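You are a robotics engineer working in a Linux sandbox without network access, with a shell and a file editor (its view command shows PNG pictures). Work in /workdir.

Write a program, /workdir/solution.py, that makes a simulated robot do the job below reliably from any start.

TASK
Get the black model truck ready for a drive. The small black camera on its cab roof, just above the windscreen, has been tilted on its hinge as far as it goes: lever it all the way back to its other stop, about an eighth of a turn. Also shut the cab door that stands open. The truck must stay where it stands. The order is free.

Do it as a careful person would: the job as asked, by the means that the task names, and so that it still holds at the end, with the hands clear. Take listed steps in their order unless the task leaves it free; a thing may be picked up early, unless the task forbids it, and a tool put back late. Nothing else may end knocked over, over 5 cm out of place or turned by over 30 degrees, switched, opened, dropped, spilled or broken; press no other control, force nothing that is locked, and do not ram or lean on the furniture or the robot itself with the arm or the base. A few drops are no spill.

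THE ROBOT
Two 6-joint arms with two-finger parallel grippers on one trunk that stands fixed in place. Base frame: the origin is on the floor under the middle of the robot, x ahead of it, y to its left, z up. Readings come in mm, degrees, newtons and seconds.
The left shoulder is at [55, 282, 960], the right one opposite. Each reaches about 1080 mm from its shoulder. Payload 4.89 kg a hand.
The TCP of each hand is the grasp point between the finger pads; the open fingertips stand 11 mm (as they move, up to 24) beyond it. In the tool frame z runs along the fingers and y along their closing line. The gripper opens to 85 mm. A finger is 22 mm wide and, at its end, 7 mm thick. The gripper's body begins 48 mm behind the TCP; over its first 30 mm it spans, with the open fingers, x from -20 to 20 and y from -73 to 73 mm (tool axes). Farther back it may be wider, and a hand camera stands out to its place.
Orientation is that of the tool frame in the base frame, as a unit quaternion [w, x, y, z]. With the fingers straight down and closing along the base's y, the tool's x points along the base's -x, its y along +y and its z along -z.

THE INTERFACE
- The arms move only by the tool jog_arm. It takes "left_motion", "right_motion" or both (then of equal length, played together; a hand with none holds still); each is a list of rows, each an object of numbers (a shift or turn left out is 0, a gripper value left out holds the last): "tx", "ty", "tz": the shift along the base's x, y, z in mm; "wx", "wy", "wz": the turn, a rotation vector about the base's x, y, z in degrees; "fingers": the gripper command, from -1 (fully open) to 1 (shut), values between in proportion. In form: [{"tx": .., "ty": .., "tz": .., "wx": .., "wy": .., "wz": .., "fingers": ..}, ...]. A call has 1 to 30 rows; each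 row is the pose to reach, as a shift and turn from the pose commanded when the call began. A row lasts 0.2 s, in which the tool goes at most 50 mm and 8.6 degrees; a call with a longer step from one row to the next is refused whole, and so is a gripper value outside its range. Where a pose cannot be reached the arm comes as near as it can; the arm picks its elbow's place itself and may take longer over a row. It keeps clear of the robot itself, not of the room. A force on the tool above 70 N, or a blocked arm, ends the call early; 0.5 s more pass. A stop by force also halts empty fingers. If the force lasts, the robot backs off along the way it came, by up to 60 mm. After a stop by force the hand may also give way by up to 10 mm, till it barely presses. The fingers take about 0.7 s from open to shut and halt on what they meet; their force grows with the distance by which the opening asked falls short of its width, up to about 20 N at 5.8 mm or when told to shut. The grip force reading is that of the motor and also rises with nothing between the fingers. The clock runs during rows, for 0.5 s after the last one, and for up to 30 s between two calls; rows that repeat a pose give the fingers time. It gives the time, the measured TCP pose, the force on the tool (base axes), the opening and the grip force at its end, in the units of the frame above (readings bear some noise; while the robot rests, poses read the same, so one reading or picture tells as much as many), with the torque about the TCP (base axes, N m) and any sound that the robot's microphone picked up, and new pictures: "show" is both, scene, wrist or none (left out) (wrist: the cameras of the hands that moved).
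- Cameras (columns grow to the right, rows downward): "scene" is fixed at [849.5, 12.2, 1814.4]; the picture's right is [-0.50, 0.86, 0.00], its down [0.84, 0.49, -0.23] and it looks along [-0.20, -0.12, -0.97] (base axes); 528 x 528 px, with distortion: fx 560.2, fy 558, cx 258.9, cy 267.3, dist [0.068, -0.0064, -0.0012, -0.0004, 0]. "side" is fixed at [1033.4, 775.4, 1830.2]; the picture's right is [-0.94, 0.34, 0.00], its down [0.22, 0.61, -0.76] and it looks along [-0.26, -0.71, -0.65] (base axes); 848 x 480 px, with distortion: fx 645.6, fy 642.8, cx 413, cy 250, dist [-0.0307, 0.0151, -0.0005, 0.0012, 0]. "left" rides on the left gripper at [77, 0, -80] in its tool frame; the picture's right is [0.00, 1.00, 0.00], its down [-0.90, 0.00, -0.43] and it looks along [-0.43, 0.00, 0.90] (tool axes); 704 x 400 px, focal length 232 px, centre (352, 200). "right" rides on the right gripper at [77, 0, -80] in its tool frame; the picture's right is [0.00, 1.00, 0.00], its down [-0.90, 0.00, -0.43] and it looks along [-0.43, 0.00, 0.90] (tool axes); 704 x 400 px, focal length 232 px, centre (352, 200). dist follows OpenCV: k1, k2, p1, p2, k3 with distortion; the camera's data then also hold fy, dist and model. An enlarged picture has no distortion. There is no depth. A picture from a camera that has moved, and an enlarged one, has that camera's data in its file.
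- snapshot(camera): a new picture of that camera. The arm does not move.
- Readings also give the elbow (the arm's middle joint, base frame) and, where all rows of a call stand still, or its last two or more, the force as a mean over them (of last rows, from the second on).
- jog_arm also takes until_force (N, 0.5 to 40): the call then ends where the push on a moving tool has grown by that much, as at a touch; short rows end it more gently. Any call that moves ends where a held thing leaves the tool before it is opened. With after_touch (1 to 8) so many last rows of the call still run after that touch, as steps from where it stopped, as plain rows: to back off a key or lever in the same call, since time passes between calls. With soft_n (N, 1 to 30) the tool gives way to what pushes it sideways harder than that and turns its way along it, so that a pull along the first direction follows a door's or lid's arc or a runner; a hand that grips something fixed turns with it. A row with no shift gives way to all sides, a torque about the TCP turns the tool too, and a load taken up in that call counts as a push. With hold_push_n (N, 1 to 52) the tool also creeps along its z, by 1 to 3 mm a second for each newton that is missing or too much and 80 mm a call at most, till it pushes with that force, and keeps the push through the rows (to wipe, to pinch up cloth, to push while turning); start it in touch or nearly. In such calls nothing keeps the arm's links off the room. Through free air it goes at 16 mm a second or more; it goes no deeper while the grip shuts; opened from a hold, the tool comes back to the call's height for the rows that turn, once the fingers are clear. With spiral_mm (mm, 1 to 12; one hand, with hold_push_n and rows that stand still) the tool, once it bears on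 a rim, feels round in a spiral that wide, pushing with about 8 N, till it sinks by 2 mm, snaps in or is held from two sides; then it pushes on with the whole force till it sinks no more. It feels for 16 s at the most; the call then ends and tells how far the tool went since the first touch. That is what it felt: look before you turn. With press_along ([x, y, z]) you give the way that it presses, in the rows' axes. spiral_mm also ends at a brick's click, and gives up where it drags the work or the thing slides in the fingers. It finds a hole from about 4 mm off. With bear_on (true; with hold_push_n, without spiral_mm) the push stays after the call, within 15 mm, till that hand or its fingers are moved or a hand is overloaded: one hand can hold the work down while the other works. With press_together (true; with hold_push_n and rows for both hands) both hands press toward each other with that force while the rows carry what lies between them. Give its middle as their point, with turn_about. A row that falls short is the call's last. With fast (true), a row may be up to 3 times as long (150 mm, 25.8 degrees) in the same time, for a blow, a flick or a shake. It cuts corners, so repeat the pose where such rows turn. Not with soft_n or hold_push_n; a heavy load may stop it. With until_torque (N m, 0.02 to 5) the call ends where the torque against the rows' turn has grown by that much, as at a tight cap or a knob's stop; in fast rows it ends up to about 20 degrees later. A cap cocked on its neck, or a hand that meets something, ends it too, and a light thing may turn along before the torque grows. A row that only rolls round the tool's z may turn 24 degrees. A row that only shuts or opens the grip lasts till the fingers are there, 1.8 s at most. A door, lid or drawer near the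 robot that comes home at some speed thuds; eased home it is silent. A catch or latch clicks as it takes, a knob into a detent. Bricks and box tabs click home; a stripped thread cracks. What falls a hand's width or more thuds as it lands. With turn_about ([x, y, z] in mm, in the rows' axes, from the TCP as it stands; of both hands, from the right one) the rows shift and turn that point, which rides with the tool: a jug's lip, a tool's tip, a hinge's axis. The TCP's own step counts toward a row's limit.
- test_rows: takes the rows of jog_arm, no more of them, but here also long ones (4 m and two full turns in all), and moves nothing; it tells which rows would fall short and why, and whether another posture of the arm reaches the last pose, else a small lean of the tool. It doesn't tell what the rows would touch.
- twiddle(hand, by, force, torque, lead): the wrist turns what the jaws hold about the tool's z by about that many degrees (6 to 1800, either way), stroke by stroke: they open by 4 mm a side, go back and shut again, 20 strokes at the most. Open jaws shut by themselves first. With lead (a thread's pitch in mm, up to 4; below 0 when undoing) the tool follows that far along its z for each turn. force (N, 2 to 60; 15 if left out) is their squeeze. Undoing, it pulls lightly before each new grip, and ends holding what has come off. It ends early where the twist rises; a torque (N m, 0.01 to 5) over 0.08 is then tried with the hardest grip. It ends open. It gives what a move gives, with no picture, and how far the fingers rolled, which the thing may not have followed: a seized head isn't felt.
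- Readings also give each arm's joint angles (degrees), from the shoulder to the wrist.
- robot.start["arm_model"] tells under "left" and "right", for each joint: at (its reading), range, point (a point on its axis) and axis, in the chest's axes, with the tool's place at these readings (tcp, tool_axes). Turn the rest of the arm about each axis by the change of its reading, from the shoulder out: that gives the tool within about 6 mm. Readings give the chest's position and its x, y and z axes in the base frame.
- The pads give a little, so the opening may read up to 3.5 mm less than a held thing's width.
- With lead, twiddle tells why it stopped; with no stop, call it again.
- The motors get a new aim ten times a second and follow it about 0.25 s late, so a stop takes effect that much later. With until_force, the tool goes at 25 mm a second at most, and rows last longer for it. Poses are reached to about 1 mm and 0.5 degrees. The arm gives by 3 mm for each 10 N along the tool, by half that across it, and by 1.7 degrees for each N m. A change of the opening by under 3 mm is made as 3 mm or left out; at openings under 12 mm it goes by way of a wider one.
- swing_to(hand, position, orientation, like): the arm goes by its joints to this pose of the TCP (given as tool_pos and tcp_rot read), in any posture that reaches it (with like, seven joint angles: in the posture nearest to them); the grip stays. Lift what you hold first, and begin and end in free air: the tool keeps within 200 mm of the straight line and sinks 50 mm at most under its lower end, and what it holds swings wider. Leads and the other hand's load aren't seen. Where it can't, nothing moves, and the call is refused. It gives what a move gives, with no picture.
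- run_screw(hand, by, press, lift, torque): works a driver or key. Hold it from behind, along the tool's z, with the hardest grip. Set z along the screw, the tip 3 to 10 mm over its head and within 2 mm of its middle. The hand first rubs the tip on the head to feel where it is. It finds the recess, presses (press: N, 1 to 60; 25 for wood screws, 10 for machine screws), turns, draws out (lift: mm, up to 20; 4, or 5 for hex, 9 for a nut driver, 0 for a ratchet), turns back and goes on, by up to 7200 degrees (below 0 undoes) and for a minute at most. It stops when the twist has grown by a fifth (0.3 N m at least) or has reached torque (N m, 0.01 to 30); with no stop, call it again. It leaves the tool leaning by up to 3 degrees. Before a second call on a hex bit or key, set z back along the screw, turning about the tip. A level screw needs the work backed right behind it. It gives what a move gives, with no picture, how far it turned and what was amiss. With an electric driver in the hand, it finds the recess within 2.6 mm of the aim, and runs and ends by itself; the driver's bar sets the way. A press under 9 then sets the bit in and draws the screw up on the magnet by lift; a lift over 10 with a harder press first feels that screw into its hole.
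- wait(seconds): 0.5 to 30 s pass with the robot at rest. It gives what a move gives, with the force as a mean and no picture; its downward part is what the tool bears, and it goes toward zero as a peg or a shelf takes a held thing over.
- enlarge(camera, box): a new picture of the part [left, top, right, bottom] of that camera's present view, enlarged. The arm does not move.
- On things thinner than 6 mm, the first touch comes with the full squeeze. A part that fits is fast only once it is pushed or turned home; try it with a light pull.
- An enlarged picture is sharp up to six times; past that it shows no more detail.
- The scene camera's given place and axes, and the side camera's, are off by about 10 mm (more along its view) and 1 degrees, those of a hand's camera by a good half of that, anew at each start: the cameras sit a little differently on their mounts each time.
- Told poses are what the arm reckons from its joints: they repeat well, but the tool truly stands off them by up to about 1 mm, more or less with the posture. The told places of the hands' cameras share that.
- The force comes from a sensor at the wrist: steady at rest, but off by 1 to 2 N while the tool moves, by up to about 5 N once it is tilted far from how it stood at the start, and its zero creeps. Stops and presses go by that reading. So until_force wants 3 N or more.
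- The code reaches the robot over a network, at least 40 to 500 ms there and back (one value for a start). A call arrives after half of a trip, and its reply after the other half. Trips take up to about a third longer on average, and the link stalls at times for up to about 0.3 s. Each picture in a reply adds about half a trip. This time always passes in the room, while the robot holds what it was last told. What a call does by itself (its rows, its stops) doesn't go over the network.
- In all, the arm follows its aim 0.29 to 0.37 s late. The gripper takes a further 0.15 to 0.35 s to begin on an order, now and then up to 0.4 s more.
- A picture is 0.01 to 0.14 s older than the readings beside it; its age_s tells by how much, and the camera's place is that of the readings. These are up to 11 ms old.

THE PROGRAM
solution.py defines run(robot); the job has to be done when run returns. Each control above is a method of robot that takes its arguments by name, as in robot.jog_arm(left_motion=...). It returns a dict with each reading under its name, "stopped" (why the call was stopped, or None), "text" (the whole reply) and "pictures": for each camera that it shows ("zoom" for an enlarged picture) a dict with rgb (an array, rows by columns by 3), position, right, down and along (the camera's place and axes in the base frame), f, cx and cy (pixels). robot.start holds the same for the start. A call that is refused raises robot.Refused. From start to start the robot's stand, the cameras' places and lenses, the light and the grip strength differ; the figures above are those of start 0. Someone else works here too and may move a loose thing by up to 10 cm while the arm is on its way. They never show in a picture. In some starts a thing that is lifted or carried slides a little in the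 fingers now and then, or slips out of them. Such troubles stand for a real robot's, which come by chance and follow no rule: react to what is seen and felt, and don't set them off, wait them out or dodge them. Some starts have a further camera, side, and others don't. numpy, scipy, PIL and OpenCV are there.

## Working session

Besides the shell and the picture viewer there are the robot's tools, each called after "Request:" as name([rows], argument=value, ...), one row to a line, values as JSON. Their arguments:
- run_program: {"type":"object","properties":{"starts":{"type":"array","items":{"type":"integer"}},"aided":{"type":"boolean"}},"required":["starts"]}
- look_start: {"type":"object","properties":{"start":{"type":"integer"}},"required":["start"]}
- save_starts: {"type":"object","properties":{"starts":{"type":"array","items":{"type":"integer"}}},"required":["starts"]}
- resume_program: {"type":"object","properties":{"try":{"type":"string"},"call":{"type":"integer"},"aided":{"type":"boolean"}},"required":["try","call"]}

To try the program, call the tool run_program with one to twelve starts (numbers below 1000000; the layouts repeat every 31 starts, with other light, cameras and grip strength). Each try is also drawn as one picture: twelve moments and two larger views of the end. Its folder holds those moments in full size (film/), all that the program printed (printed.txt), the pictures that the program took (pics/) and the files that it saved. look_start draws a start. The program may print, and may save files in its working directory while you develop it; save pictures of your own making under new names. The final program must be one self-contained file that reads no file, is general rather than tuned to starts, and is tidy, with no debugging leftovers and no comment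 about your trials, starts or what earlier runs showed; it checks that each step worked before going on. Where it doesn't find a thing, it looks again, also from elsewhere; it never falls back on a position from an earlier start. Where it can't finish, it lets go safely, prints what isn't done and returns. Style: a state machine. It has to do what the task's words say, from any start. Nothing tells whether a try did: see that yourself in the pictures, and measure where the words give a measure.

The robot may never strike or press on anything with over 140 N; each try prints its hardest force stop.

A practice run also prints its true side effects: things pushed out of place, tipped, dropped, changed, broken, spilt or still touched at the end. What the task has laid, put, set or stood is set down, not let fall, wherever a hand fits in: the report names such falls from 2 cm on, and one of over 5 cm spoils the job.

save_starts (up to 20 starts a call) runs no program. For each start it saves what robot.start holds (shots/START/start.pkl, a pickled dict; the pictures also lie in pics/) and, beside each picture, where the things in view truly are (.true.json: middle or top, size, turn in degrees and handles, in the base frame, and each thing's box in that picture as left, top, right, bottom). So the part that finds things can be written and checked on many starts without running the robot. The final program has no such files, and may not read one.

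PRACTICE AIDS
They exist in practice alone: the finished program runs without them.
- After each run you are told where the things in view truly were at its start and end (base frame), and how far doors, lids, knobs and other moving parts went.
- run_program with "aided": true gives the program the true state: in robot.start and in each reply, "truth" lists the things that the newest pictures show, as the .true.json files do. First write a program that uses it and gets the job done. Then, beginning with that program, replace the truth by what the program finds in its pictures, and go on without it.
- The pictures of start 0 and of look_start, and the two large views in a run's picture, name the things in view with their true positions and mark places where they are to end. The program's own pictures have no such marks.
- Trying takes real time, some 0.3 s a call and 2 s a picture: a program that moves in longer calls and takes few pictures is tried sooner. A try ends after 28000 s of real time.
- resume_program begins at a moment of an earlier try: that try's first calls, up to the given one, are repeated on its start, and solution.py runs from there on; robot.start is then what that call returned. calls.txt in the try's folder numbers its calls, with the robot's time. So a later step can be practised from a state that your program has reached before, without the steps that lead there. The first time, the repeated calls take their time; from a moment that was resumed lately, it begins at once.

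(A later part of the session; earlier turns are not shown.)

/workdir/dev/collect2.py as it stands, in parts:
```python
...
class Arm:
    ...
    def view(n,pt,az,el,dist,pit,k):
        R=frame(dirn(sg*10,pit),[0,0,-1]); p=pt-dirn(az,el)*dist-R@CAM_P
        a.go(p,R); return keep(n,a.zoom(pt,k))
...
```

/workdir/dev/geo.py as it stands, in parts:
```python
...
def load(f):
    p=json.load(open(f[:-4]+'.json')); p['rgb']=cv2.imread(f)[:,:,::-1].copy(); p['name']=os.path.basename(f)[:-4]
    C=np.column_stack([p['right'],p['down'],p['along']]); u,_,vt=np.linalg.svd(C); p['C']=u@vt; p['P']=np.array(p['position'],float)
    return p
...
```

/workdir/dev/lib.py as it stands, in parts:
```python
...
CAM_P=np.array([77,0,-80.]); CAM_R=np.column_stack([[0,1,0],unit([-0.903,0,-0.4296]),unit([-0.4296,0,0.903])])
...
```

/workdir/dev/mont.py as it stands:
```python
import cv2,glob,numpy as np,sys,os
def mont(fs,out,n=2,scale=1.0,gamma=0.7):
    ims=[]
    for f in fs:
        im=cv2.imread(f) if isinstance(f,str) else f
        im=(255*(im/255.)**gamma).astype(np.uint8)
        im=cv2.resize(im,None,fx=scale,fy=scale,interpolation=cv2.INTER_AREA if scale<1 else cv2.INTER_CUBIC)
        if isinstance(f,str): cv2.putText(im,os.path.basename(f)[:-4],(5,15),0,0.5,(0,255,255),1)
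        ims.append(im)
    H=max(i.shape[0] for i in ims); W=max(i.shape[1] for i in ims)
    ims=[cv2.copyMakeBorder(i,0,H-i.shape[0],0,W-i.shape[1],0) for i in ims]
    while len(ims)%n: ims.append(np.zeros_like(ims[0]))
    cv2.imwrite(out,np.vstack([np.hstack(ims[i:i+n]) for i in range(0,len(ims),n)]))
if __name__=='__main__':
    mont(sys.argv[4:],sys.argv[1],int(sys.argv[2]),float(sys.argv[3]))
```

View /workdir/m1.png

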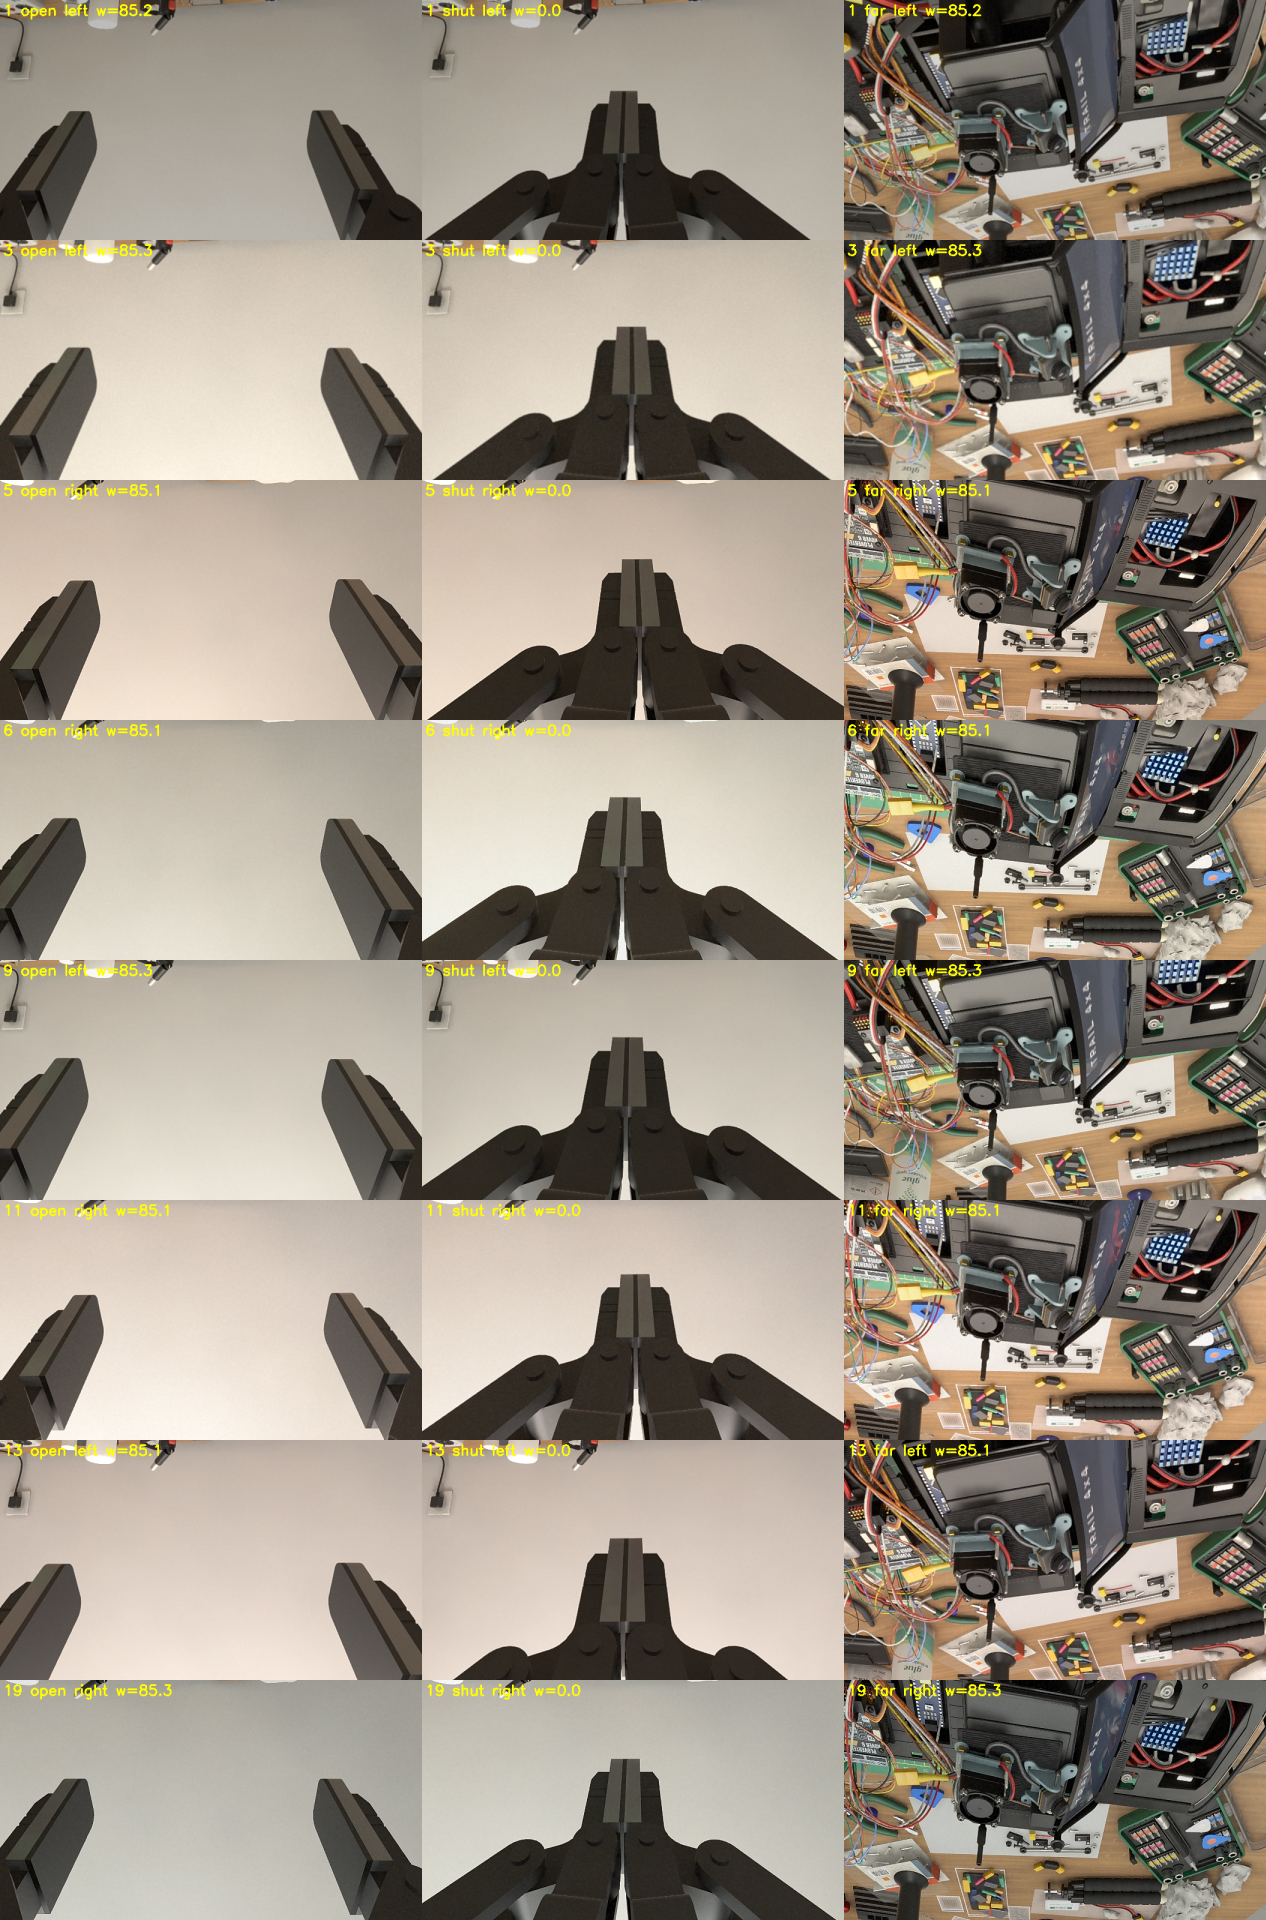

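```bash
cd /workdir/dev && python -c "
import pickle,cv2
from mont import mont
ims=[]
for s in (1,5,6,13,19):
    D=pickle.load(open(f'/workdir/runs/009_start{s}/data.pkl','rb'))
    for k in ('a','b','c','side0'):
        im=D[k]['rgb'][:,102:602,::-1].copy(); cv2.putText(im,f'{s} {k} {D[\"hand\"]}',(5,25),0,0.8,(0,255,255),2); ims.append(im)
mont(ims,'/workdir/m1.png',4,0.75,0.8)
"
```

```text
(no output)
```

View /workdir/m1.png

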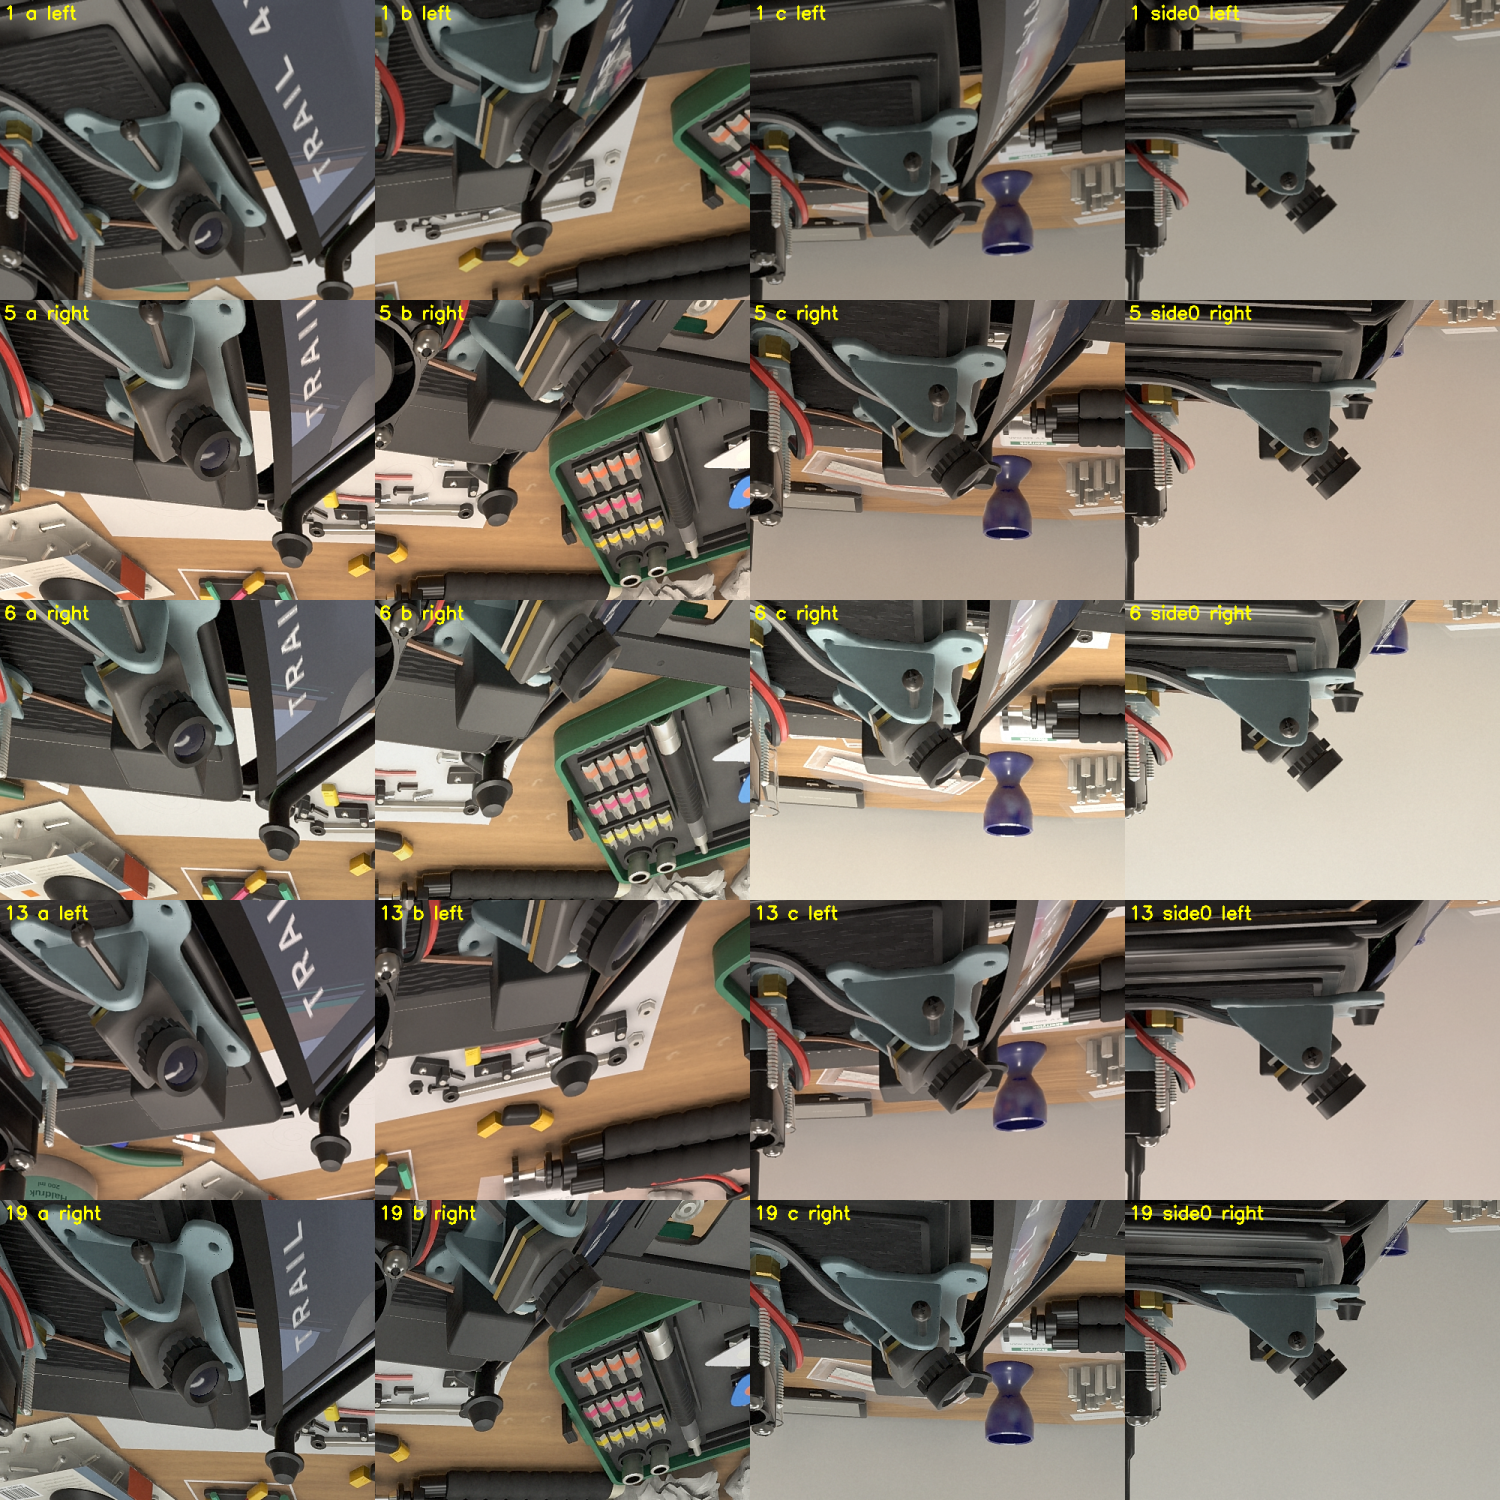

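```bash
cd /workdir/dev && cat > vis.py <<'EOF'
import cv2
import numpy as np
from scipy.optimize import least_squares
from scipy.spatial.transform import Rotation

def unit(v):
    v = np.asarray(v, float)
    return v / np.linalg.norm(v)

def turn(axis, degrees):
    return Rotation.from_euler(axis, degrees, degrees=True).as_matrix()

PLATE = [(-16.2,8.5),(-16,11),(-14.3,12.9),(-11.5,13.3),(-8.8,12.3),(-6.8,9.6),(-5,7.8),(-2.5,7.3),(10,7.4),(15,8.3),(19.5,9.9),(22.3,9.5),(24,7),(23.8,4),(21,2),(13,2),(11.5,-10),(16,-12.3),(19,-12.8),(19.6,-16),(18,-18.2),(14.5,-18.3),(11.5,-16.5),(8,-13.6),(0,-13.5),(-4,-14.5),(-7.5,-17.2),(-12.5,-19.3),(-14.6,-17.8),(-14.8,-14.5),(-12.8,-11.5),(-10.7,-9.3),(-10.2,-6),(-10.2,1.5),(-11,3.6),(-14.5,5.7)]
CHEEK = [(3.7,-10.3),(3.2,1),(2.2,2.7),(0,3.3),(-2.5,2.7),(-5,1),(-15.5,-7.3),(-16.8,-10.3)]
HOLES = [(-12.2,9.9),(19.1,7.1),(-10.6,-15.9),(16.2,-15.6)]

def prism(outline, axis, low, high):
    flat = np.asarray(outline, float)
    return np.stack([np.insert(flat, axis, end, axis=1) for end in (low, high)])

def circle(a, b, radius):
    t = np.linspace(0, 2*np.pi, 20, endpoint=False)
    return np.column_stack([a + radius*np.cos(t), b + radius*np.sin(t)])

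def box(a0, a1, b0, b1):
    return [(a0, b0), (a1, b0), (a1, b1), (a0, b1)]

def camera_parts(tilt):
    parts = [prism(box(-7, 7, -6, 7.9), 1, -2.9, 2.1), prism(box(-6.2, 6.2, -5.2, 7.2), 1, -5.6, -2.9),
             prism(circle(0, 1, 4.8), 1, 2.1, 8), prism(circle(0, 1, 5.9), 1, 5.3, 7.6), prism(circle(0, 1, 5.7), 1, 8, 11.7)]
    return [p @ turn('x', tilt).T for p in parts]

def bracket_parts(tilt, eye):
    """(solid, shade) pairs in painting order for an eye in truck axes."""
    slabs = [(-15, [(prism(circle(0, 0, 0.9), 0, -20, -9.6), 0), (prism(circle(0, 0, 1.9), 0, -21, -19.5), 0)]),
             (-8.6, [(prism(CHEEK, 0, -9.6, -7.6), 1)]), (0, [(p, 0) for p in camera_parts(tilt)]),
             (8.9, [(prism(CHEEK, 0, 7.9, 9.9), 1)]), (17.5, [(prism(box(11.7, 23.3, -11.8, 3.8), 2, -10.3, 3.2), 0)])]
    parts = [(prism(PLATE, 2, -11.9, -10.35), 1)] + [(prism(circle(*h, 1), 2, -10.4, -10.35), 0) for h in HOLES]
    for _, slab in sorted(slabs, key=lambda s: -abs(s[0] - eye[0])):
        parts += slab
    return parts

class View:
    def __init__(self, pic, origin=None, axes=None):
        self.rgb = pic['rgb']
        self.origin = np.array(pic['position'], float) if origin is None else origin
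        self.axes = np.column_stack([pic['right'], pic['down'], pic['along']]) if axes is None else axes
        self.f = pic['f']; self.centre = np.array([pic['cx'], pic['cy']], float)
    def project(self, P):
        c = (np.asarray(P, float) - self.origin) @ self.axes
        return self.centre + self.f * c[..., :2] / c[..., 2:]
    def ray(self, uv):
        return unit(self.axes @ np.append((np.asarray(uv) - self.centre) / self.f, 1))

def paint(view, pos, yaw, parts, margin=3.0, k=1.0):
    """render; returns mask and pixel of top-left corner"""
    R = turn('z', yaw)
    polys = [(view.project(s @ R.T + pos) * k, v) for s, v in parts]
    allp = np.concatenate([p.reshape(-1, 2) for p, _ in polys])
    pad = margin * k * view.f / ((pos - view.origin) @ view.axes[:, 2])
    lo = np.floor(allp.min(0) - pad); hi = np.ceil(allp.max(0) + pad)
    S = 3
    im = np.zeros(((hi - lo)[::-1] * S).astype(int), np.uint8)
    for p, v in polys:
        q = np.round(((p - lo) * S - 0.5) * 16).astype(np.int32)
        faces = [q[0], q[1]] + list(np.stack([q[0], np.roll(q[0], 1, 0), np.roll(q[1], 1, 0), q[1]], 1))
        for f in faces:
            cv2.fillPoly(im, [f], 255 * v, shift=4)
    return cv2.resize(im, None, fx=1/S, fy=1/S, interpolation=cv2.INTER_AREA).astype(np.float32) / 255, lo

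def draw_bracket(view, pos, yaw, tilt, **kw):
    eye = turn('z', -yaw) @ (view.origin - pos)
    return paint(view, pos, yaw, bracket_parts(tilt, eye), **kw)
EOF
cat > data.py <<'EOF'
import pickle,glob,numpy as np
from lib import CAM_P,CAM_R
def runs(pat='009_start*'):
    for f in sorted(glob.glob(f'/workdir/runs/{pat}/data.pkl'),key=lambda s:int(s.split('start')[1].split('/')[0])):
        yield int(f.split('start')[1].split('/')[0]),pickle.load(open(f,'rb'))
def tr(p,name):
    for t in p.get('truth') or []:
        if t['name']==name: return t
EOF
cat > t1.py <<'EOF'
from vis import *; from data import *; from mont import mont
ims=[]
for s,D in runs():
    for k in ('scene','far','c'):
        im=cv2.GaussianBlur(D[k]['rgb'].astype(np.float32),(0,0),1.2)+6
        L=np.log(im); a=L[...,1]-L[...,0]; b=L[...,2]-L[...,1]
        g=im.mean(2); dark=(g>20)&(g<np.percentile(g,60))
        a0,b0=np.median(a[dark]),np.median(b[dark])
        v=View(D[k]); m,lo=draw_bracket(v,D['piv'],0,48)
        F=np.clip(a-a0,0,0.3)*np.exp(-((b-b0-0.05)/0.12)**2)
        r=cv2.matchTemplate(F.astype(np.float32),m,cv2.TM_CCOEFF_NORMED); _,sc,_,loc=cv2.minMaxLoc(r)
        sl=np.s_[loc[1]:loc[1]+m.shape[0],loc[0]:loc[0]+m.shape[1]]; ins=cv2.erode(m,np.ones((3,3)))>0.95
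        print(s,k,'neutral %.2f %.2f'%(a0,b0),'score %.2f'%sc,np.array(loc)-lo,'a',np.round(np.percentile(a[sl][ins]-a0,[10,50,90]),2),'b',np.round(np.percentile(b[sl][ins]-b0,[10,50,90]),2),'g',np.round(np.percentile(g[sl][ins],[10,50,90])))
        if s in (1,5,6,13):
            o=cv2.cvtColor((F/0.3*255).astype(np.uint8),cv2.COLOR_GRAY2BGR)
            cs,_=cv2.findContours((m>0.5).astype(np.uint8),cv2.RETR_LIST,cv2.CHAIN_APPROX_NONE,offset=loc); cv2.drawContours(o,cs,-1,(0,0,255),1); ims.append(o[:400] if k!='scene' else o[64:464])
mont(ims,'/workdir/m1.png',3,0.75,1)
EOF
python t1.py
```

```text
1 scene neutral -0.02 -0.07 score 0.85 [ 19. -52.] a [0.06 0.11 0.15] b [0.02 0.04 0.05] g [115. 165. 216.]
1 far neutral -0.05 -0.08 score 0.88 [-6. 32.] a [0.14 0.17 0.21] b [0.05 0.06 0.07] g [ 60.  87. 146.]
1 c neutral -0.04 -0.08 score 0.86 [-24.  61.] a [0.08 0.18 0.22] b [0.02 0.05 0.06] g [ 37.  51. 117.]
3 scene neutral -0.07 -0.06 score 0.84 [23. 12.] a [0.1  0.14 0.17] b [0.03 0.04 0.05] g [109. 142. 186.]
3 far neutral -0.05 -0.09 score 0.87 [-1.  1.] a [0.14 0.17 0.2 ] b [0.05 0.06 0.07] g [ 74. 102. 170.]
3 c neutral -0.06 -0.09 score 0.91 [5. 8.] a [0.13 0.18 0.21] b [0.02 0.04 0.06] g [ 57.  73. 156.]
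5 scene neutral -0.00 -0.03 score 0.84 [67. 10.] a [0.1  0.14 0.17] b [0.03 0.05 0.05] g [105. 151. 206.]
5 far neutral -0.10 -0.10 score 0.88 [-3. -7.] a [0.13 0.18 0.21] b [0.05 0.06 0.07] g [ 54.  81. 155.]
5 c neutral -0.10 -0.10 score 0.91 [ -5. -15.] a [0.14 0.18 0.22] b [0.03 0.05 0.07] g [ 46.  58. 136.]
6 scene neutral -0.03 -0.07 score 0.78 [-29.  20.] a [0.08 0.1  0.16] b [0.03 0.04 0.05] g [136. 189. 241.]
6 far neutral -0.04 -0.09 score 0.87 [ -7. -16.] a [0.13 0.17 0.22] b [0.04 0.06 0.06] g [ 58.  90. 173.]
6 c neutral -0.05 -0.09 score 0.90 [-28. -33.] a [0.15 0.19 0.23] b [0.05 0.06 0.07] g [ 68.  84. 205.]
9 scene neutral -0.02 -0.06 score 0.76 [-91.  27.] a [0.09 0.12 0.16] b [0.03 0.04 0.05] g [110. 150. 190.]
9 far neutral -0.04 -0.08 score 0.85 [ -4. -23.] a [0.13 0.18 0.22] b [0.05 0.06 0.07] g [ 60.  90. 161.]
9 c neutral -0.04 -0.07 score 0.88 [  2. -38.] a [0.14 0.18 0.22] b [0.03 0.05 0.06] g [ 47.  57. 144.]
11 scene neutral -0.08 -0.06 score 0.85 [ 5. 22.] a [0.11 0.14 0.18] b [0.03 0.04 0.05] g [122. 170. 223.]
11 far neutral -0.08 -0.07 score 0.88 [  1. -15.] a [0.14 0.18 0.22] b [0.05 0.06 0.07] g [ 64.  95. 177.]
11 c neutral -0.08 -0.06 score 0.91 [  1. -22.] a [0.14 0.19 0.22] b [0.04 0.05 0.07] g [ 56.  73. 168.]
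13 scene neutral -0.03 -0.03 score 0.83 [-47. -38.] a [0.1  0.13 0.18] b [0.03 0.04 0.05] g [ 83. 115. 149.]
13 far neutral -0.08 -0.06 score 0.86 [-9. -6.] a [0.14 0.18 0.21] b [0.05 0.06 0.07] g [ 63.  88. 160.]
13 c neutral -0.08 -0.05 score 0.87 [-8. -3.] a [0.14 0.18 0.21] b [0.03 0.04 0.05] g [ 51.  61. 145.]
19 scene neutral 0.05 0.00 score 0.83 [-23.   7.] a [0.1  0.13 0.17] b [0.03 0.04 0.05] g [105. 147. 199.]
19 far neutral 0.00 -0.05 score 0.89 [-10.   3.] a [0.13 0.17 0.21] b [0.04 0.05 0.06] g [ 52.  74. 137.]
19 c neutral -0.00 -0.04 score 0.91 [-27.   2.] a [0.13 0.18 0.21] b [0.03 0.05 0.06] g [ 46.  63. 133.]
```

View /workdir/m1.png

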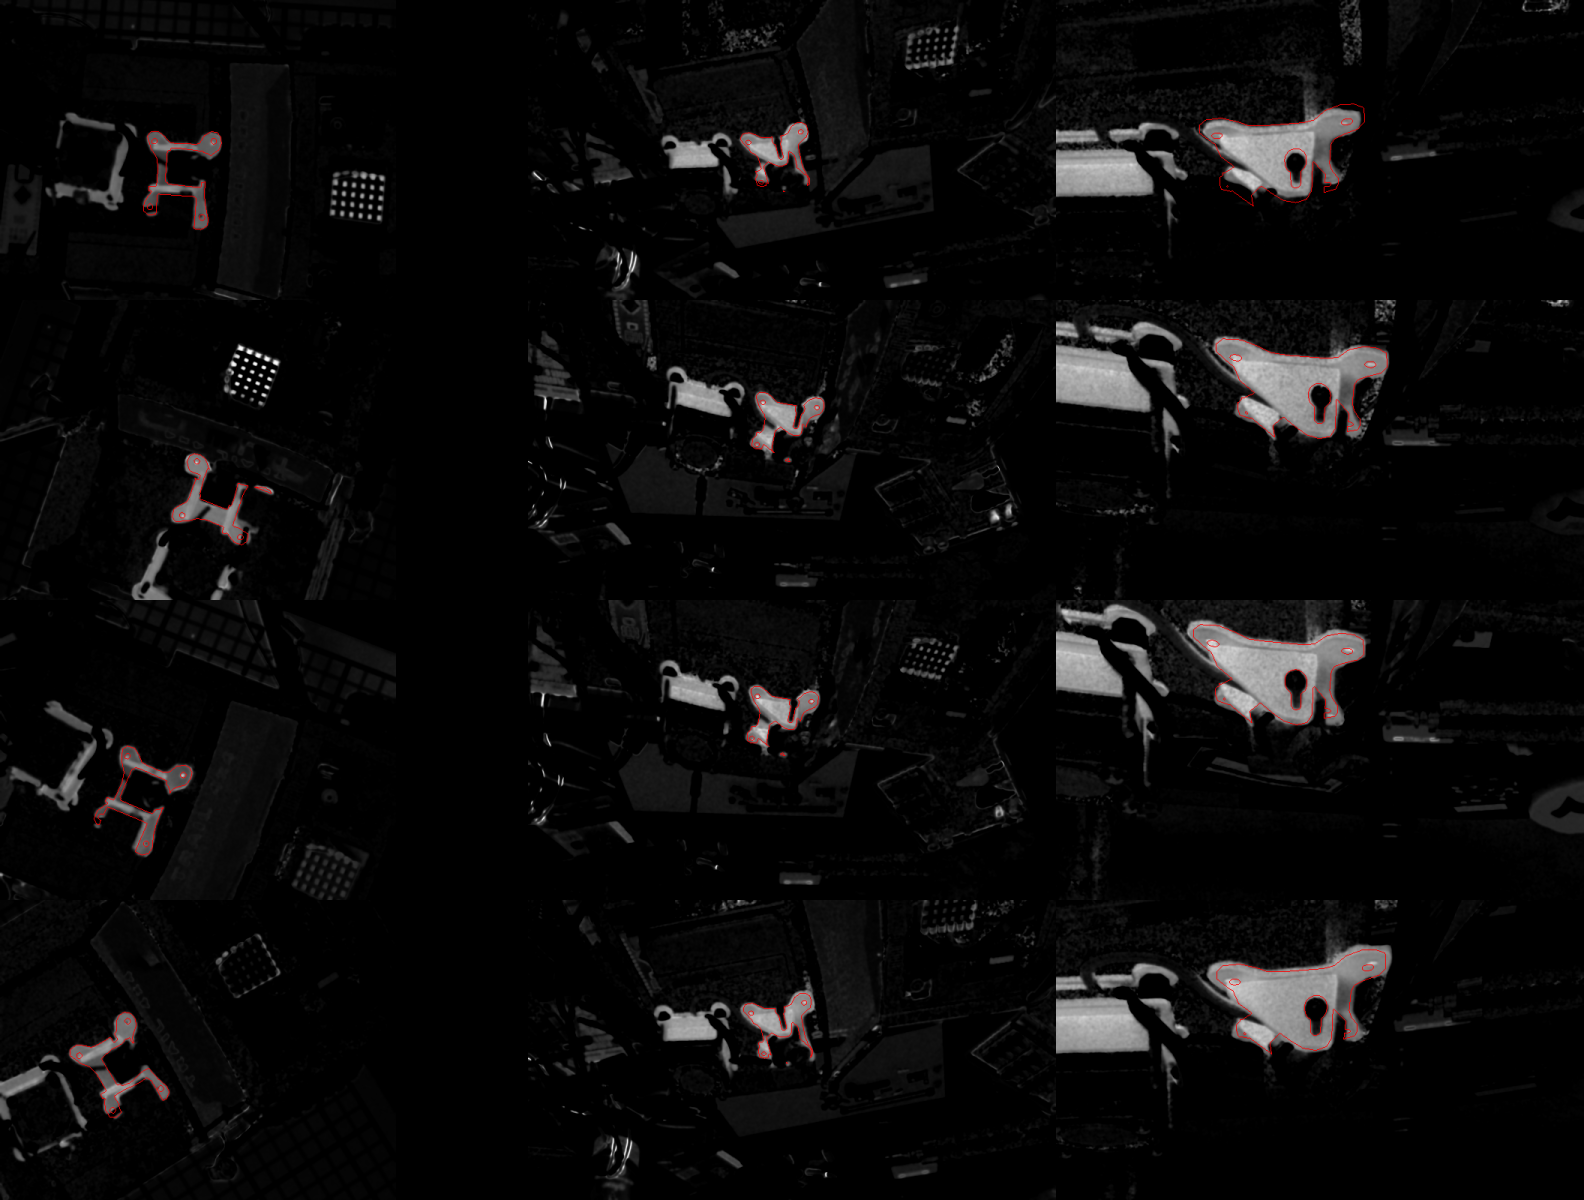

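```bash
cd /workdir/dev && python - <<'EOF'
s=open('vis.py').read()
s=s.replace(" + [(prism(circle(*h, 1), 2, -10.4, -10.35), 0) for h in HOLES]","")
s+='''
def paleness(rgb, blur=0.8):
    im = cv2.GaussianBlur(rgb.astype(np.float32), (0, 0), blur) + 6
    log = np.log(im); green = log[..., 1] - log[..., 0]; blue = log[..., 2] - log[..., 1]
    grey = im.mean(2); dark = (grey > 20) & (grey < np.percentile(grey, 60))
    green -= np.median(green[dark]); blue -= np.median(blue[dark])
    return np.clip(green, 0, 0.16) / 0.16 * np.exp(-((blue - 0.05) / 0.1) ** 2 - (np.maximum(green - 0.25, 0) / 0.08) ** 2)

def peak(score):
    _, best, _, (u, v) = cv2.minMaxLoc(score)
    uv = np.array([u, v], float)
    for i, line in enumerate((score[v, max(u-1,0):u + 2], score[max(v-1,0):v + 2, u])):
        if len(line) == 3:
            uv[i] += 0.5 * (line[0] - line[2]) / min(line[0] - 2 * line[1] + line[2], -1e-9)
    return best, uv

def match(view, feat, pos, yaw, tilt):
    m, lo = draw_bracket(view, pos, yaw, tilt)
    pad = 40
    r = cv2.matchTemplate(cv2.copyMakeBorder(feat, pad, pad, pad, pad, cv2.BORDER_CONSTANT), m, cv2.TM_CCOEFF_NORMED)
    best, uv = peak(r)
    return best, view.project(pos) + uv - pad - lo

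def tips(opened, shut):
    a, b = (cv2.GaussianBlur(p['rgb'].astype(np.float32).mean(2), (0, 0), 0.7) + 1 for p in (opened, shut))
    out = []
    W = a.shape[1]
    for fg, bg, cols in ((a, b, (0, W // 3)), (b, a, (W // 3, 2 * W // 3)), (a, b, (2 * W // 3, W))):
        cover = np.clip(1 - fg / bg, 0, 1)[:, cols[0]:cols[1]]
        n, lab, st, _ = cv2.connectedComponentsWithStats((cover > 0.3).astype(np.uint8))
        k = 1 + np.argmax(st[1:, 4]); top = st[k, 1]
        us = np.flatnonzero(lab[top + 3] == k); u0 = int(us.mean())
        col = cover[top - 4:top + 5, u0 - 3:u0 + 4].mean(1); full = col[-1]
        v = top + 4.5 - col.sum() / full
        row = cover[top + 2:top + 5, us[0] - 4:us[-1] + 5].mean(0); w = np.minimum(row / (0.9*full), 1)
        u = us[0] - 4 + (w * np.arange(len(w))).sum() / w.sum()
        out.append((cols[0] + u, v, w.sum()))
    return np.array(out)
'''
open('vis.py','w').write(s)
EOF
cat > t2.py <<'EOF'
from vis import *; from data import *
np.set_printoptions(precision=2,suppress=True,linewidth=170)
def mount(p):
    P,R=p['tool']; v=View(p); return R.T@(v.origin-P), R.T@v.axes
def calib(D,yo=3.3,zo=9.8,zs=22.6,x=10.45):
    T=tips(D['open'],D['shut']); w=D['open']['width']/2+yo
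    pts=np.array([[x,-w,zo],[x,0,zs],[x,w,zo]])
    o,A=mount(D['open'])
    def res(h):
        v=View(D['open'],o+A@h[:3],A@Rotation.from_rotvec(np.radians(h[3:])).as_matrix())
        return np.concatenate([(v.project(pts)-T[:,:2]).ravel()/0.5,h[:3]/6,h[3:]/0.4])
    r=least_squares(res,np.zeros(6)); return r.x,r.fun[:6]*0.5,T
def cview(p,h):
    v=View(p); v.origin=v.origin+v.axes@h[:3]; v.axes=v.axes@Rotation.from_rotvec(np.radians(h[3:])).as_matrix(); return v
if __name__=='__main__':
  for s,D in runs():
    h,r,T=calib(D); print(s,D['hand'],'h',h,'res',r,'w',T[:,2])
    for k in ('far','a','b','c','side0','hover'):
        v=cview(D[k],h); t=tr(D[k],'truck camera'); piv=np.array(t['pivot'])+[0.2,-0.2,-0.3] if t else D['piv']
        sc,uv=match(v,paleness(v.rgb),piv,0,48); d=(piv-v.origin)@v.axes[:,2]
        print('   ',k,'%.2f'%sc,(uv-v.project(piv))*d/v.f,end='')
    print()
EOF
python t2.py
```

```text
1 left h [ 3.47 -4.23 -5.25  0.27 -0.08  0.04] res [-0.13  0.24  0.34 -0.52 -0.18  0.23] w [39.3  40.78 37.04]
    far 0.90 [0.61 3.05]    a 0.84 [1.4  2.79]    b 0.64 [-0.89  6.46]    c 0.93 [0.43 2.29]    side0 0.94 [0.8  1.72]    hover 0.88 [1.4  0.01]
3 left h [-0.57 -1.82  2.46 -0.11  0.11 -0.14] res [ 0.13 -0.11 -0.32  0.26  0.16 -0.13] w [40.89 45.72 40.65]
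    far 0.89 [-0.69  0.69]    a 0.86 [0.56 0.57]    b 0.35 [-12.33  17.05]    c 0.93 [-0.22  0.69]    side0 0.94 [-0.33  0.05]    hover 0.88 [-0.01 -1.06]
5 right h [-0.58  1.15  4.5  -0.02  0.2   0.22] res [ 0.16 -0.08 -0.35  0.04  0.15  0.05] w [41.85 45.69 42.66]
    far 0.90 [-0.42  1.29]    a 0.57 [2.64 5.93]    b 0.31 [-11.13  20.99]    c 0.93 [0.16 0.95]    side0 0.93 [0.2  0.42]    hover 0.92 [1.49 0.78]
6 right h [ 2.96  2.81  7.04  0.25 -0.11 -0.06] res [-0.08  0.25  0.27 -0.49 -0.17  0.2 ] w [46.01 42.81 45.31]
    far 0.90 [-0.08 -0.45]    a 0.43 [3.58 8.17]    b 0.36 [-6.96 23.69]    c 0.92 [-0.29  0.35]    side0 0.93 [0.04 0.53]    hover 0.92 [0.32 0.01]
9 left h [ 1.34  1.53  7.31 -0.31  0.08 -0.19] res [ 0.07 -0.23 -0.21  0.58  0.12 -0.28] w [43.67 47.16 43.  ]
    far 0.88 [-0.1  -0.51]    a 0.52 [4.26 5.02]    b 0.29 [-27.79  29.35]    c 0.93 [ 0.36 -0.05]    side0 0.93 [ 0.48 -0.12]    hover 0.88 [ 0.4  -1.04]
11 right h [-0.7   2.94  1.42 -0.29 -0.01  0.45] res [-0.13 -0.31  0.21  0.51 -0.06 -0.15] w [40.37 44.   41.31]
    far 0.89 [0.83 0.03]    a 0.69 [1.35 3.96]    b 0.35 [-10.7   19.62]    c 0.92 [0.25 0.9 ]    side0 0.93 [0.61 1.18]    hover 0.92 [0.42 0.68]
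13 left h [ 3.31 -4.76 11.53 -0.18 -0.19  0.37] res [-0.25 -0.23  0.51  0.42 -0.21 -0.15] w [46.48 50.22 45.05]
    far 0.89 [0.48 0.59]    a 0.73 [1.46 2.78]Traceback (most recent call last):
  File "/workdir/dev/t2.py", line 20, in <module>
    sc,uv=match(v,paleness(v.rgb),piv,0,48); d=(piv-v.origin)@v.axes[:,2]
          ~~~~~^^^^^^^^^^^^^^^^^^^^^^^^^^^^
  File "/workdir/dev/vis.py", line 93, in match
    r = cv2.matchTemplate(cv2.copyMakeBorder(feat, pad, pad, pad, pad, cv2.BORDER_CONSTANT), m, cv2.TM_CCOEFF_NORMED)
cv2.error: OpenCV(4.12.0) /io/opencv/modules/imgproc/src/templmatch.cpp:1179: error: (-215:Assertion failed) _img.size().height <= _templ.size().height && _img.size().width <= _templ.size().width in function 'matchTemplate'
```

```bash
cd /workdir/dev && cat > t3.py <<'EOF'
from t2 import *; from mont import mont
ims=[]
for s,D in runs():
    if s not in (1,5,6,9,13,19): continue
    h,r,T=calib(D)
    for k,th in (('door0',50),('door1',0)):
        v=cview(D[k],h); im=v.rgb[:,:,::-1].copy()
        H=D['piv']+[-63.4,41.1,0]
        for a in range(0,66,5):
            p=H+turn('z',-a)@[0.7,-64.5,-67.7]; u=v.project(p); cv2.circle(im,tuple(np.round(u).astype(int)),1,(0,0,255),-1)
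        cv2.putText(im,f'{s} {k}',(5,25),0,0.8,(0,255,255),2); ims.append(im[:,80:620])
mont(ims,'/workdir/m1.png',4,0.8,0.7)
EOF
python t3.py
```

```text
(no output)
```

View /workdir/m1.png

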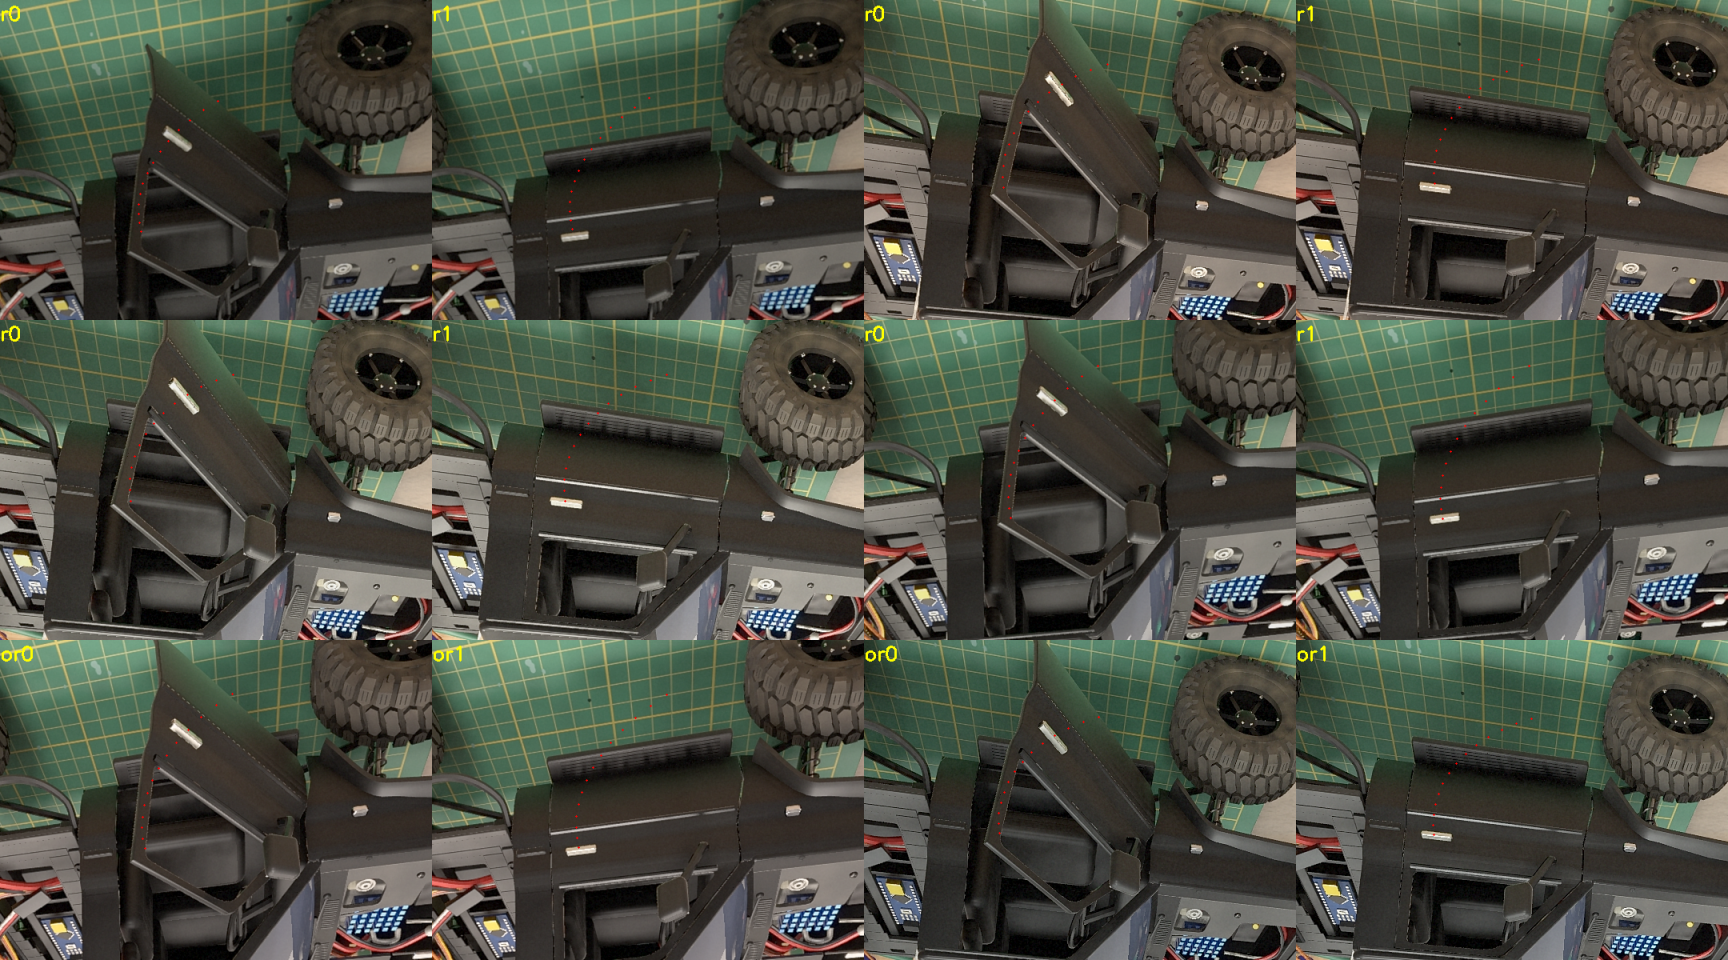

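```bash
cd /workdir/dev && cat > t4.py <<'EOF'
from t2 import *; from mont import mont
import time
def window(img,lo,shape,slack):
    M=np.float32([[1,0,-(lo[0]-slack)],[0,1,-(lo[1]-slack)]])
    return cv2.warpAffine(img,M,(shape[1]+2*slack,shape[0]+2*slack),borderMode=cv2.BORDER_REPLICATE)
def door_angle(v,pos,yaw):
    g=np.sqrt(v.rgb.min(2).astype(np.float32)); res=[]
    for a in np.arange(-6,70,1.0):
        bar=prism(box(-0.8,2.2,-70.5,-58.5),2,-69,-66.4)@turn('z',-a).T+[-63.4,41.1,0]
        m,lo=paint(v,pos,yaw,[(bar,1)],margin=4)
        slack=4
        r=cv2.matchTemplate(window(g,lo,m.shape,slack),m,cv2.TM_CCOEFF_NORMED); b,uv=peak(r)
        res.append((b-0.01*np.linalg.norm(uv-slack),a,uv-slack,b))
    res.sort(key=lambda r:-r[0]); other=max(r[0] for r in res if abs(r[1]-res[0][1])>8)
    return res[0],other
def solids(tilt):
    return [(p,1) for p in camera_parts(tilt)]+[(prism(CHEEK,0,-9.6,-7.6),1),(prism(CHEEK,0,7.9,9.9),1),(prism(box(11.7,23.3,-11.8,3.8),2,-10.3,3.2),1)]
def tilt_of(v,pos,yaw,slack=5):
    g=cv2.GaussianBlur(v.rgb.astype(np.float32).mean(2),(0,0),0.8)
    R=turn('z',yaw)
    frame=prism(box(-9,15,-5,15),0,-0.1,0.1)
    w,lo0=paint(v,pos,yaw,[(frame,1)],margin=0)
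    cut=window(g,lo0,w.shape,slack); wall=np.percentile(cut,85)
    dark=np.clip((0.85-cut/wall)/0.3,0,1).astype(np.float32)
    res=[]
    for t in np.arange(-8,58,1.0):
        m,lo=paint(v,pos,yaw,solids(t),margin=12); m=window(m,lo0-lo,w.shape,0)
        b,uv=peak(cv2.matchTemplate(dark,m,cv2.TM_CCOEFF_NORMED)); res.append((b,t,uv-slack,m))
    k=int(np.argmax([r[0] for r in res])); return res[k],dark
def recentre(v,pos,yaw,tilt):
    sc,uv=match(v,paleness(v.rgb),pos,yaw,tilt); d=v.ray(uv); return v.origin+d*((pos-v.origin)@d)
if __name__=='__main__':
  ims=[]
  for s,D in runs():
    h,r,T=calib(D); print(s,D['hand'])
    for k in ('door0','door1'):
        v=cview(D[k],h); t0=time.time(); r,o=door_angle(v,D['piv'],0); print('   ',k,r[1],r[2],'%.2f other %.2f'%(r[3],o),end='')
    print()
    for k in ('side0','side1','hover','push36','push24','push12','push0'):
        v=cview(D[k],h); t=tr(D[k],'truck camera'); piv=np.array(t['pivot'])
        p=recentre(v,piv,0,24); t0=time.time(); r,dark=tilt_of(v,p,0)
        print('   ',k,t['now'],r[1],r[2],'%.2f'%r[0])
        if k in('side0','side1','push12'):
            o=cv2.cvtColor((dark*200).astype(np.uint8),cv2.COLOR_GRAY2BGR)
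            cs,_=cv2.findContours((r[3]>0.5).astype(np.uint8),cv2.RETR_LIST,cv2.CHAIN_APPROX_NONE,offset=tuple(np.round(r[2]+5).astype(int))); cv2.drawContours(o,cs,-1,(0,0,255),1); ims.append(o)
  mont(ims,'/workdir/m1.png',6,1,1)
EOF
python t4.py
```

```text
1 left
    door0 47.0 [4. 4.] 0.78 other 0.43    door1 -5.0 [-0.22 -0.25] 0.87 other 0.36
    side0 48.0 48.0 [-1.86 -5.  ] 0.95
    side1 -0.0 -3.0 [-2.98 -3.86] 0.92
    hover 48.0 47.0 [-5.   -3.54] 0.80
    push36 39.9 39.0 [-5. -5.] 0.72
    push24 19.0 18.0 [-5. -5.] 0.70
    push12 9.8 8.0 [-5. -5.] 0.73
    push0 -0.0 -3.0 [-5. -5.] 0.68
3 left
    door0 48.0 [0.61 0.95] 0.83 other 0.44    door1 -2.0 [-2.14 -0.18] 0.89 other 0.37
    side0 48.0 49.0 [-2.05 -4.21] 0.95
    side1 6.0 5.0 [-2.75 -3.75] 0.93
    hover 48.0 49.0 [-5.   -2.61] 0.78
    push36 42.7 43.0 [-5. -5.] 0.76
    push24 29.7 28.0 [-5. -5.] 0.80
    push12 16.4 15.0 [-5. -5.] 0.79
    push0 1.4 0.0 [-5. -5.] 0.71
5 right
    door0 48.0 [2.56 3.39] 0.73 other 0.34    door1 -3.0 [-0.4  -0.96] 0.78 other 0.28
    side0 48.0 49.0 [-2.44 -3.91] 0.94
    side1 -0.0 -4.0 [-4.09 -3.21] 0.92
    hover 48.0 49.0 [-5.   -3.82] 0.89
    push36 39.1 40.0 [-5. -5.] 0.70
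    push24 26.8 29.0 [-5. -5.] 0.71
    push12 15.2 15.0 [-5. -5.] 0.72
    push0 2.2 1.0 [-5. -5.] 0.68
6 right
    door0 49.0 [-1.09  1.33] 0.77 other 0.34    door1 -2.0 [ 0.99 -2.09] 0.82 other 0.29
    side0 48.0 49.0 [-1.9  -4.01] 0.93
    side1 -0.0 -2.0 [-2.63 -4.4 ] 0.91
    hover 48.0 50.0 [-4.14 -4.12] 0.89
    push36 40.6 41.0 [-5. -5.] 0.69
    push24 25.3 25.0 [-5. -5.] 0.69
    push12 18.9 18.0 [-3.83 -5.  ] 0.75
    push0 5.6 4.0 [-3.78 -5.  ] 0.69
9 left
    door0 49.0 [-0.6  -0.21] 0.77 other 0.34    door1 0.0 [2.26 0.5 ] 0.82 other 0.30
    side0 48.0 49.0 [-2.37 -3.84] 0.93
    side1 1.4 -2.0 [-3.99 -3.99] 0.92
    hover 48.0 51.0 [-5. -5.] 0.76
    push36 40.9 42.0 [-5. -5.] 0.69
    push24 27.5 26.0 [-5. -5.] 0.77
    push12 15.3 14.0 [-5. -5.] 0.78
    push0 1.7 -1.0 [-5. -5.] 0.71
11 right
    door0 49.0 [1.1  3.03] 0.79 other 0.37    door1 -2.0 [ 3.2  -0.45] 0.83 other 0.31
    side0 48.0 49.0 [-1.49 -3.72] 0.95
    side1 -0.0 -5.0 [-3.11 -3.29] 0.92
    hover 48.0 48.0 [-4.37 -4.43] 0.90
    push36 43.2 44.0 [-5. -5.] 0.71
    push24 30.8 32.0 [-5. -5.] 0.75
    push12 16.5 15.0 [-3.98 -5.  ] 0.74
    push0 5.8 4.0 [-3.69 -5.  ] 0.70
13 left
    door0 48.0 [3.28 0.6 ] 0.79 other 0.38    door1 -2.0 [ 2.26 -0.44] 0.83 other 0.31
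    side0 48.0 49.0 [-1.81 -3.78] 0.95
    side1 -0.0 -4.0 [-2.79 -2.59] 0.93
    hover 48.0 49.0 [-2.91 -5.  ] 0.74
    push36 37.8 37.0 [-5. -5.] 0.71
    push24 30.0 29.0 [-3.91 -5.  ] 0.78
    push12 14.4 12.0 [-5. -5.] 0.77
    push0 0.4 -3.0 [-5. -5.] 0.68
19 right
    door0 49.0 [-0.04  2.18] 0.72 other 0.30    door1 -1.0 [3.14 0.85] 0.75 other 0.27
    side0 48.0 49.0 [-1.8  -3.09] 0.96
    side1 -0.0 -1.0 [-1.91 -2.21] 0.94
    hover 48.0 50.0 [-4.21 -2.97] 0.89
    push36 37.6 39.0 [-3.88 -5.  ] 0.68
    push24 29.2 29.0 [-3. -5.] 0.74
    push12 19.1 19.0 [-2.35 -5.  ] 0.76
    push0 3.5 3.0 [-1.44 -5.  ] 0.71
```

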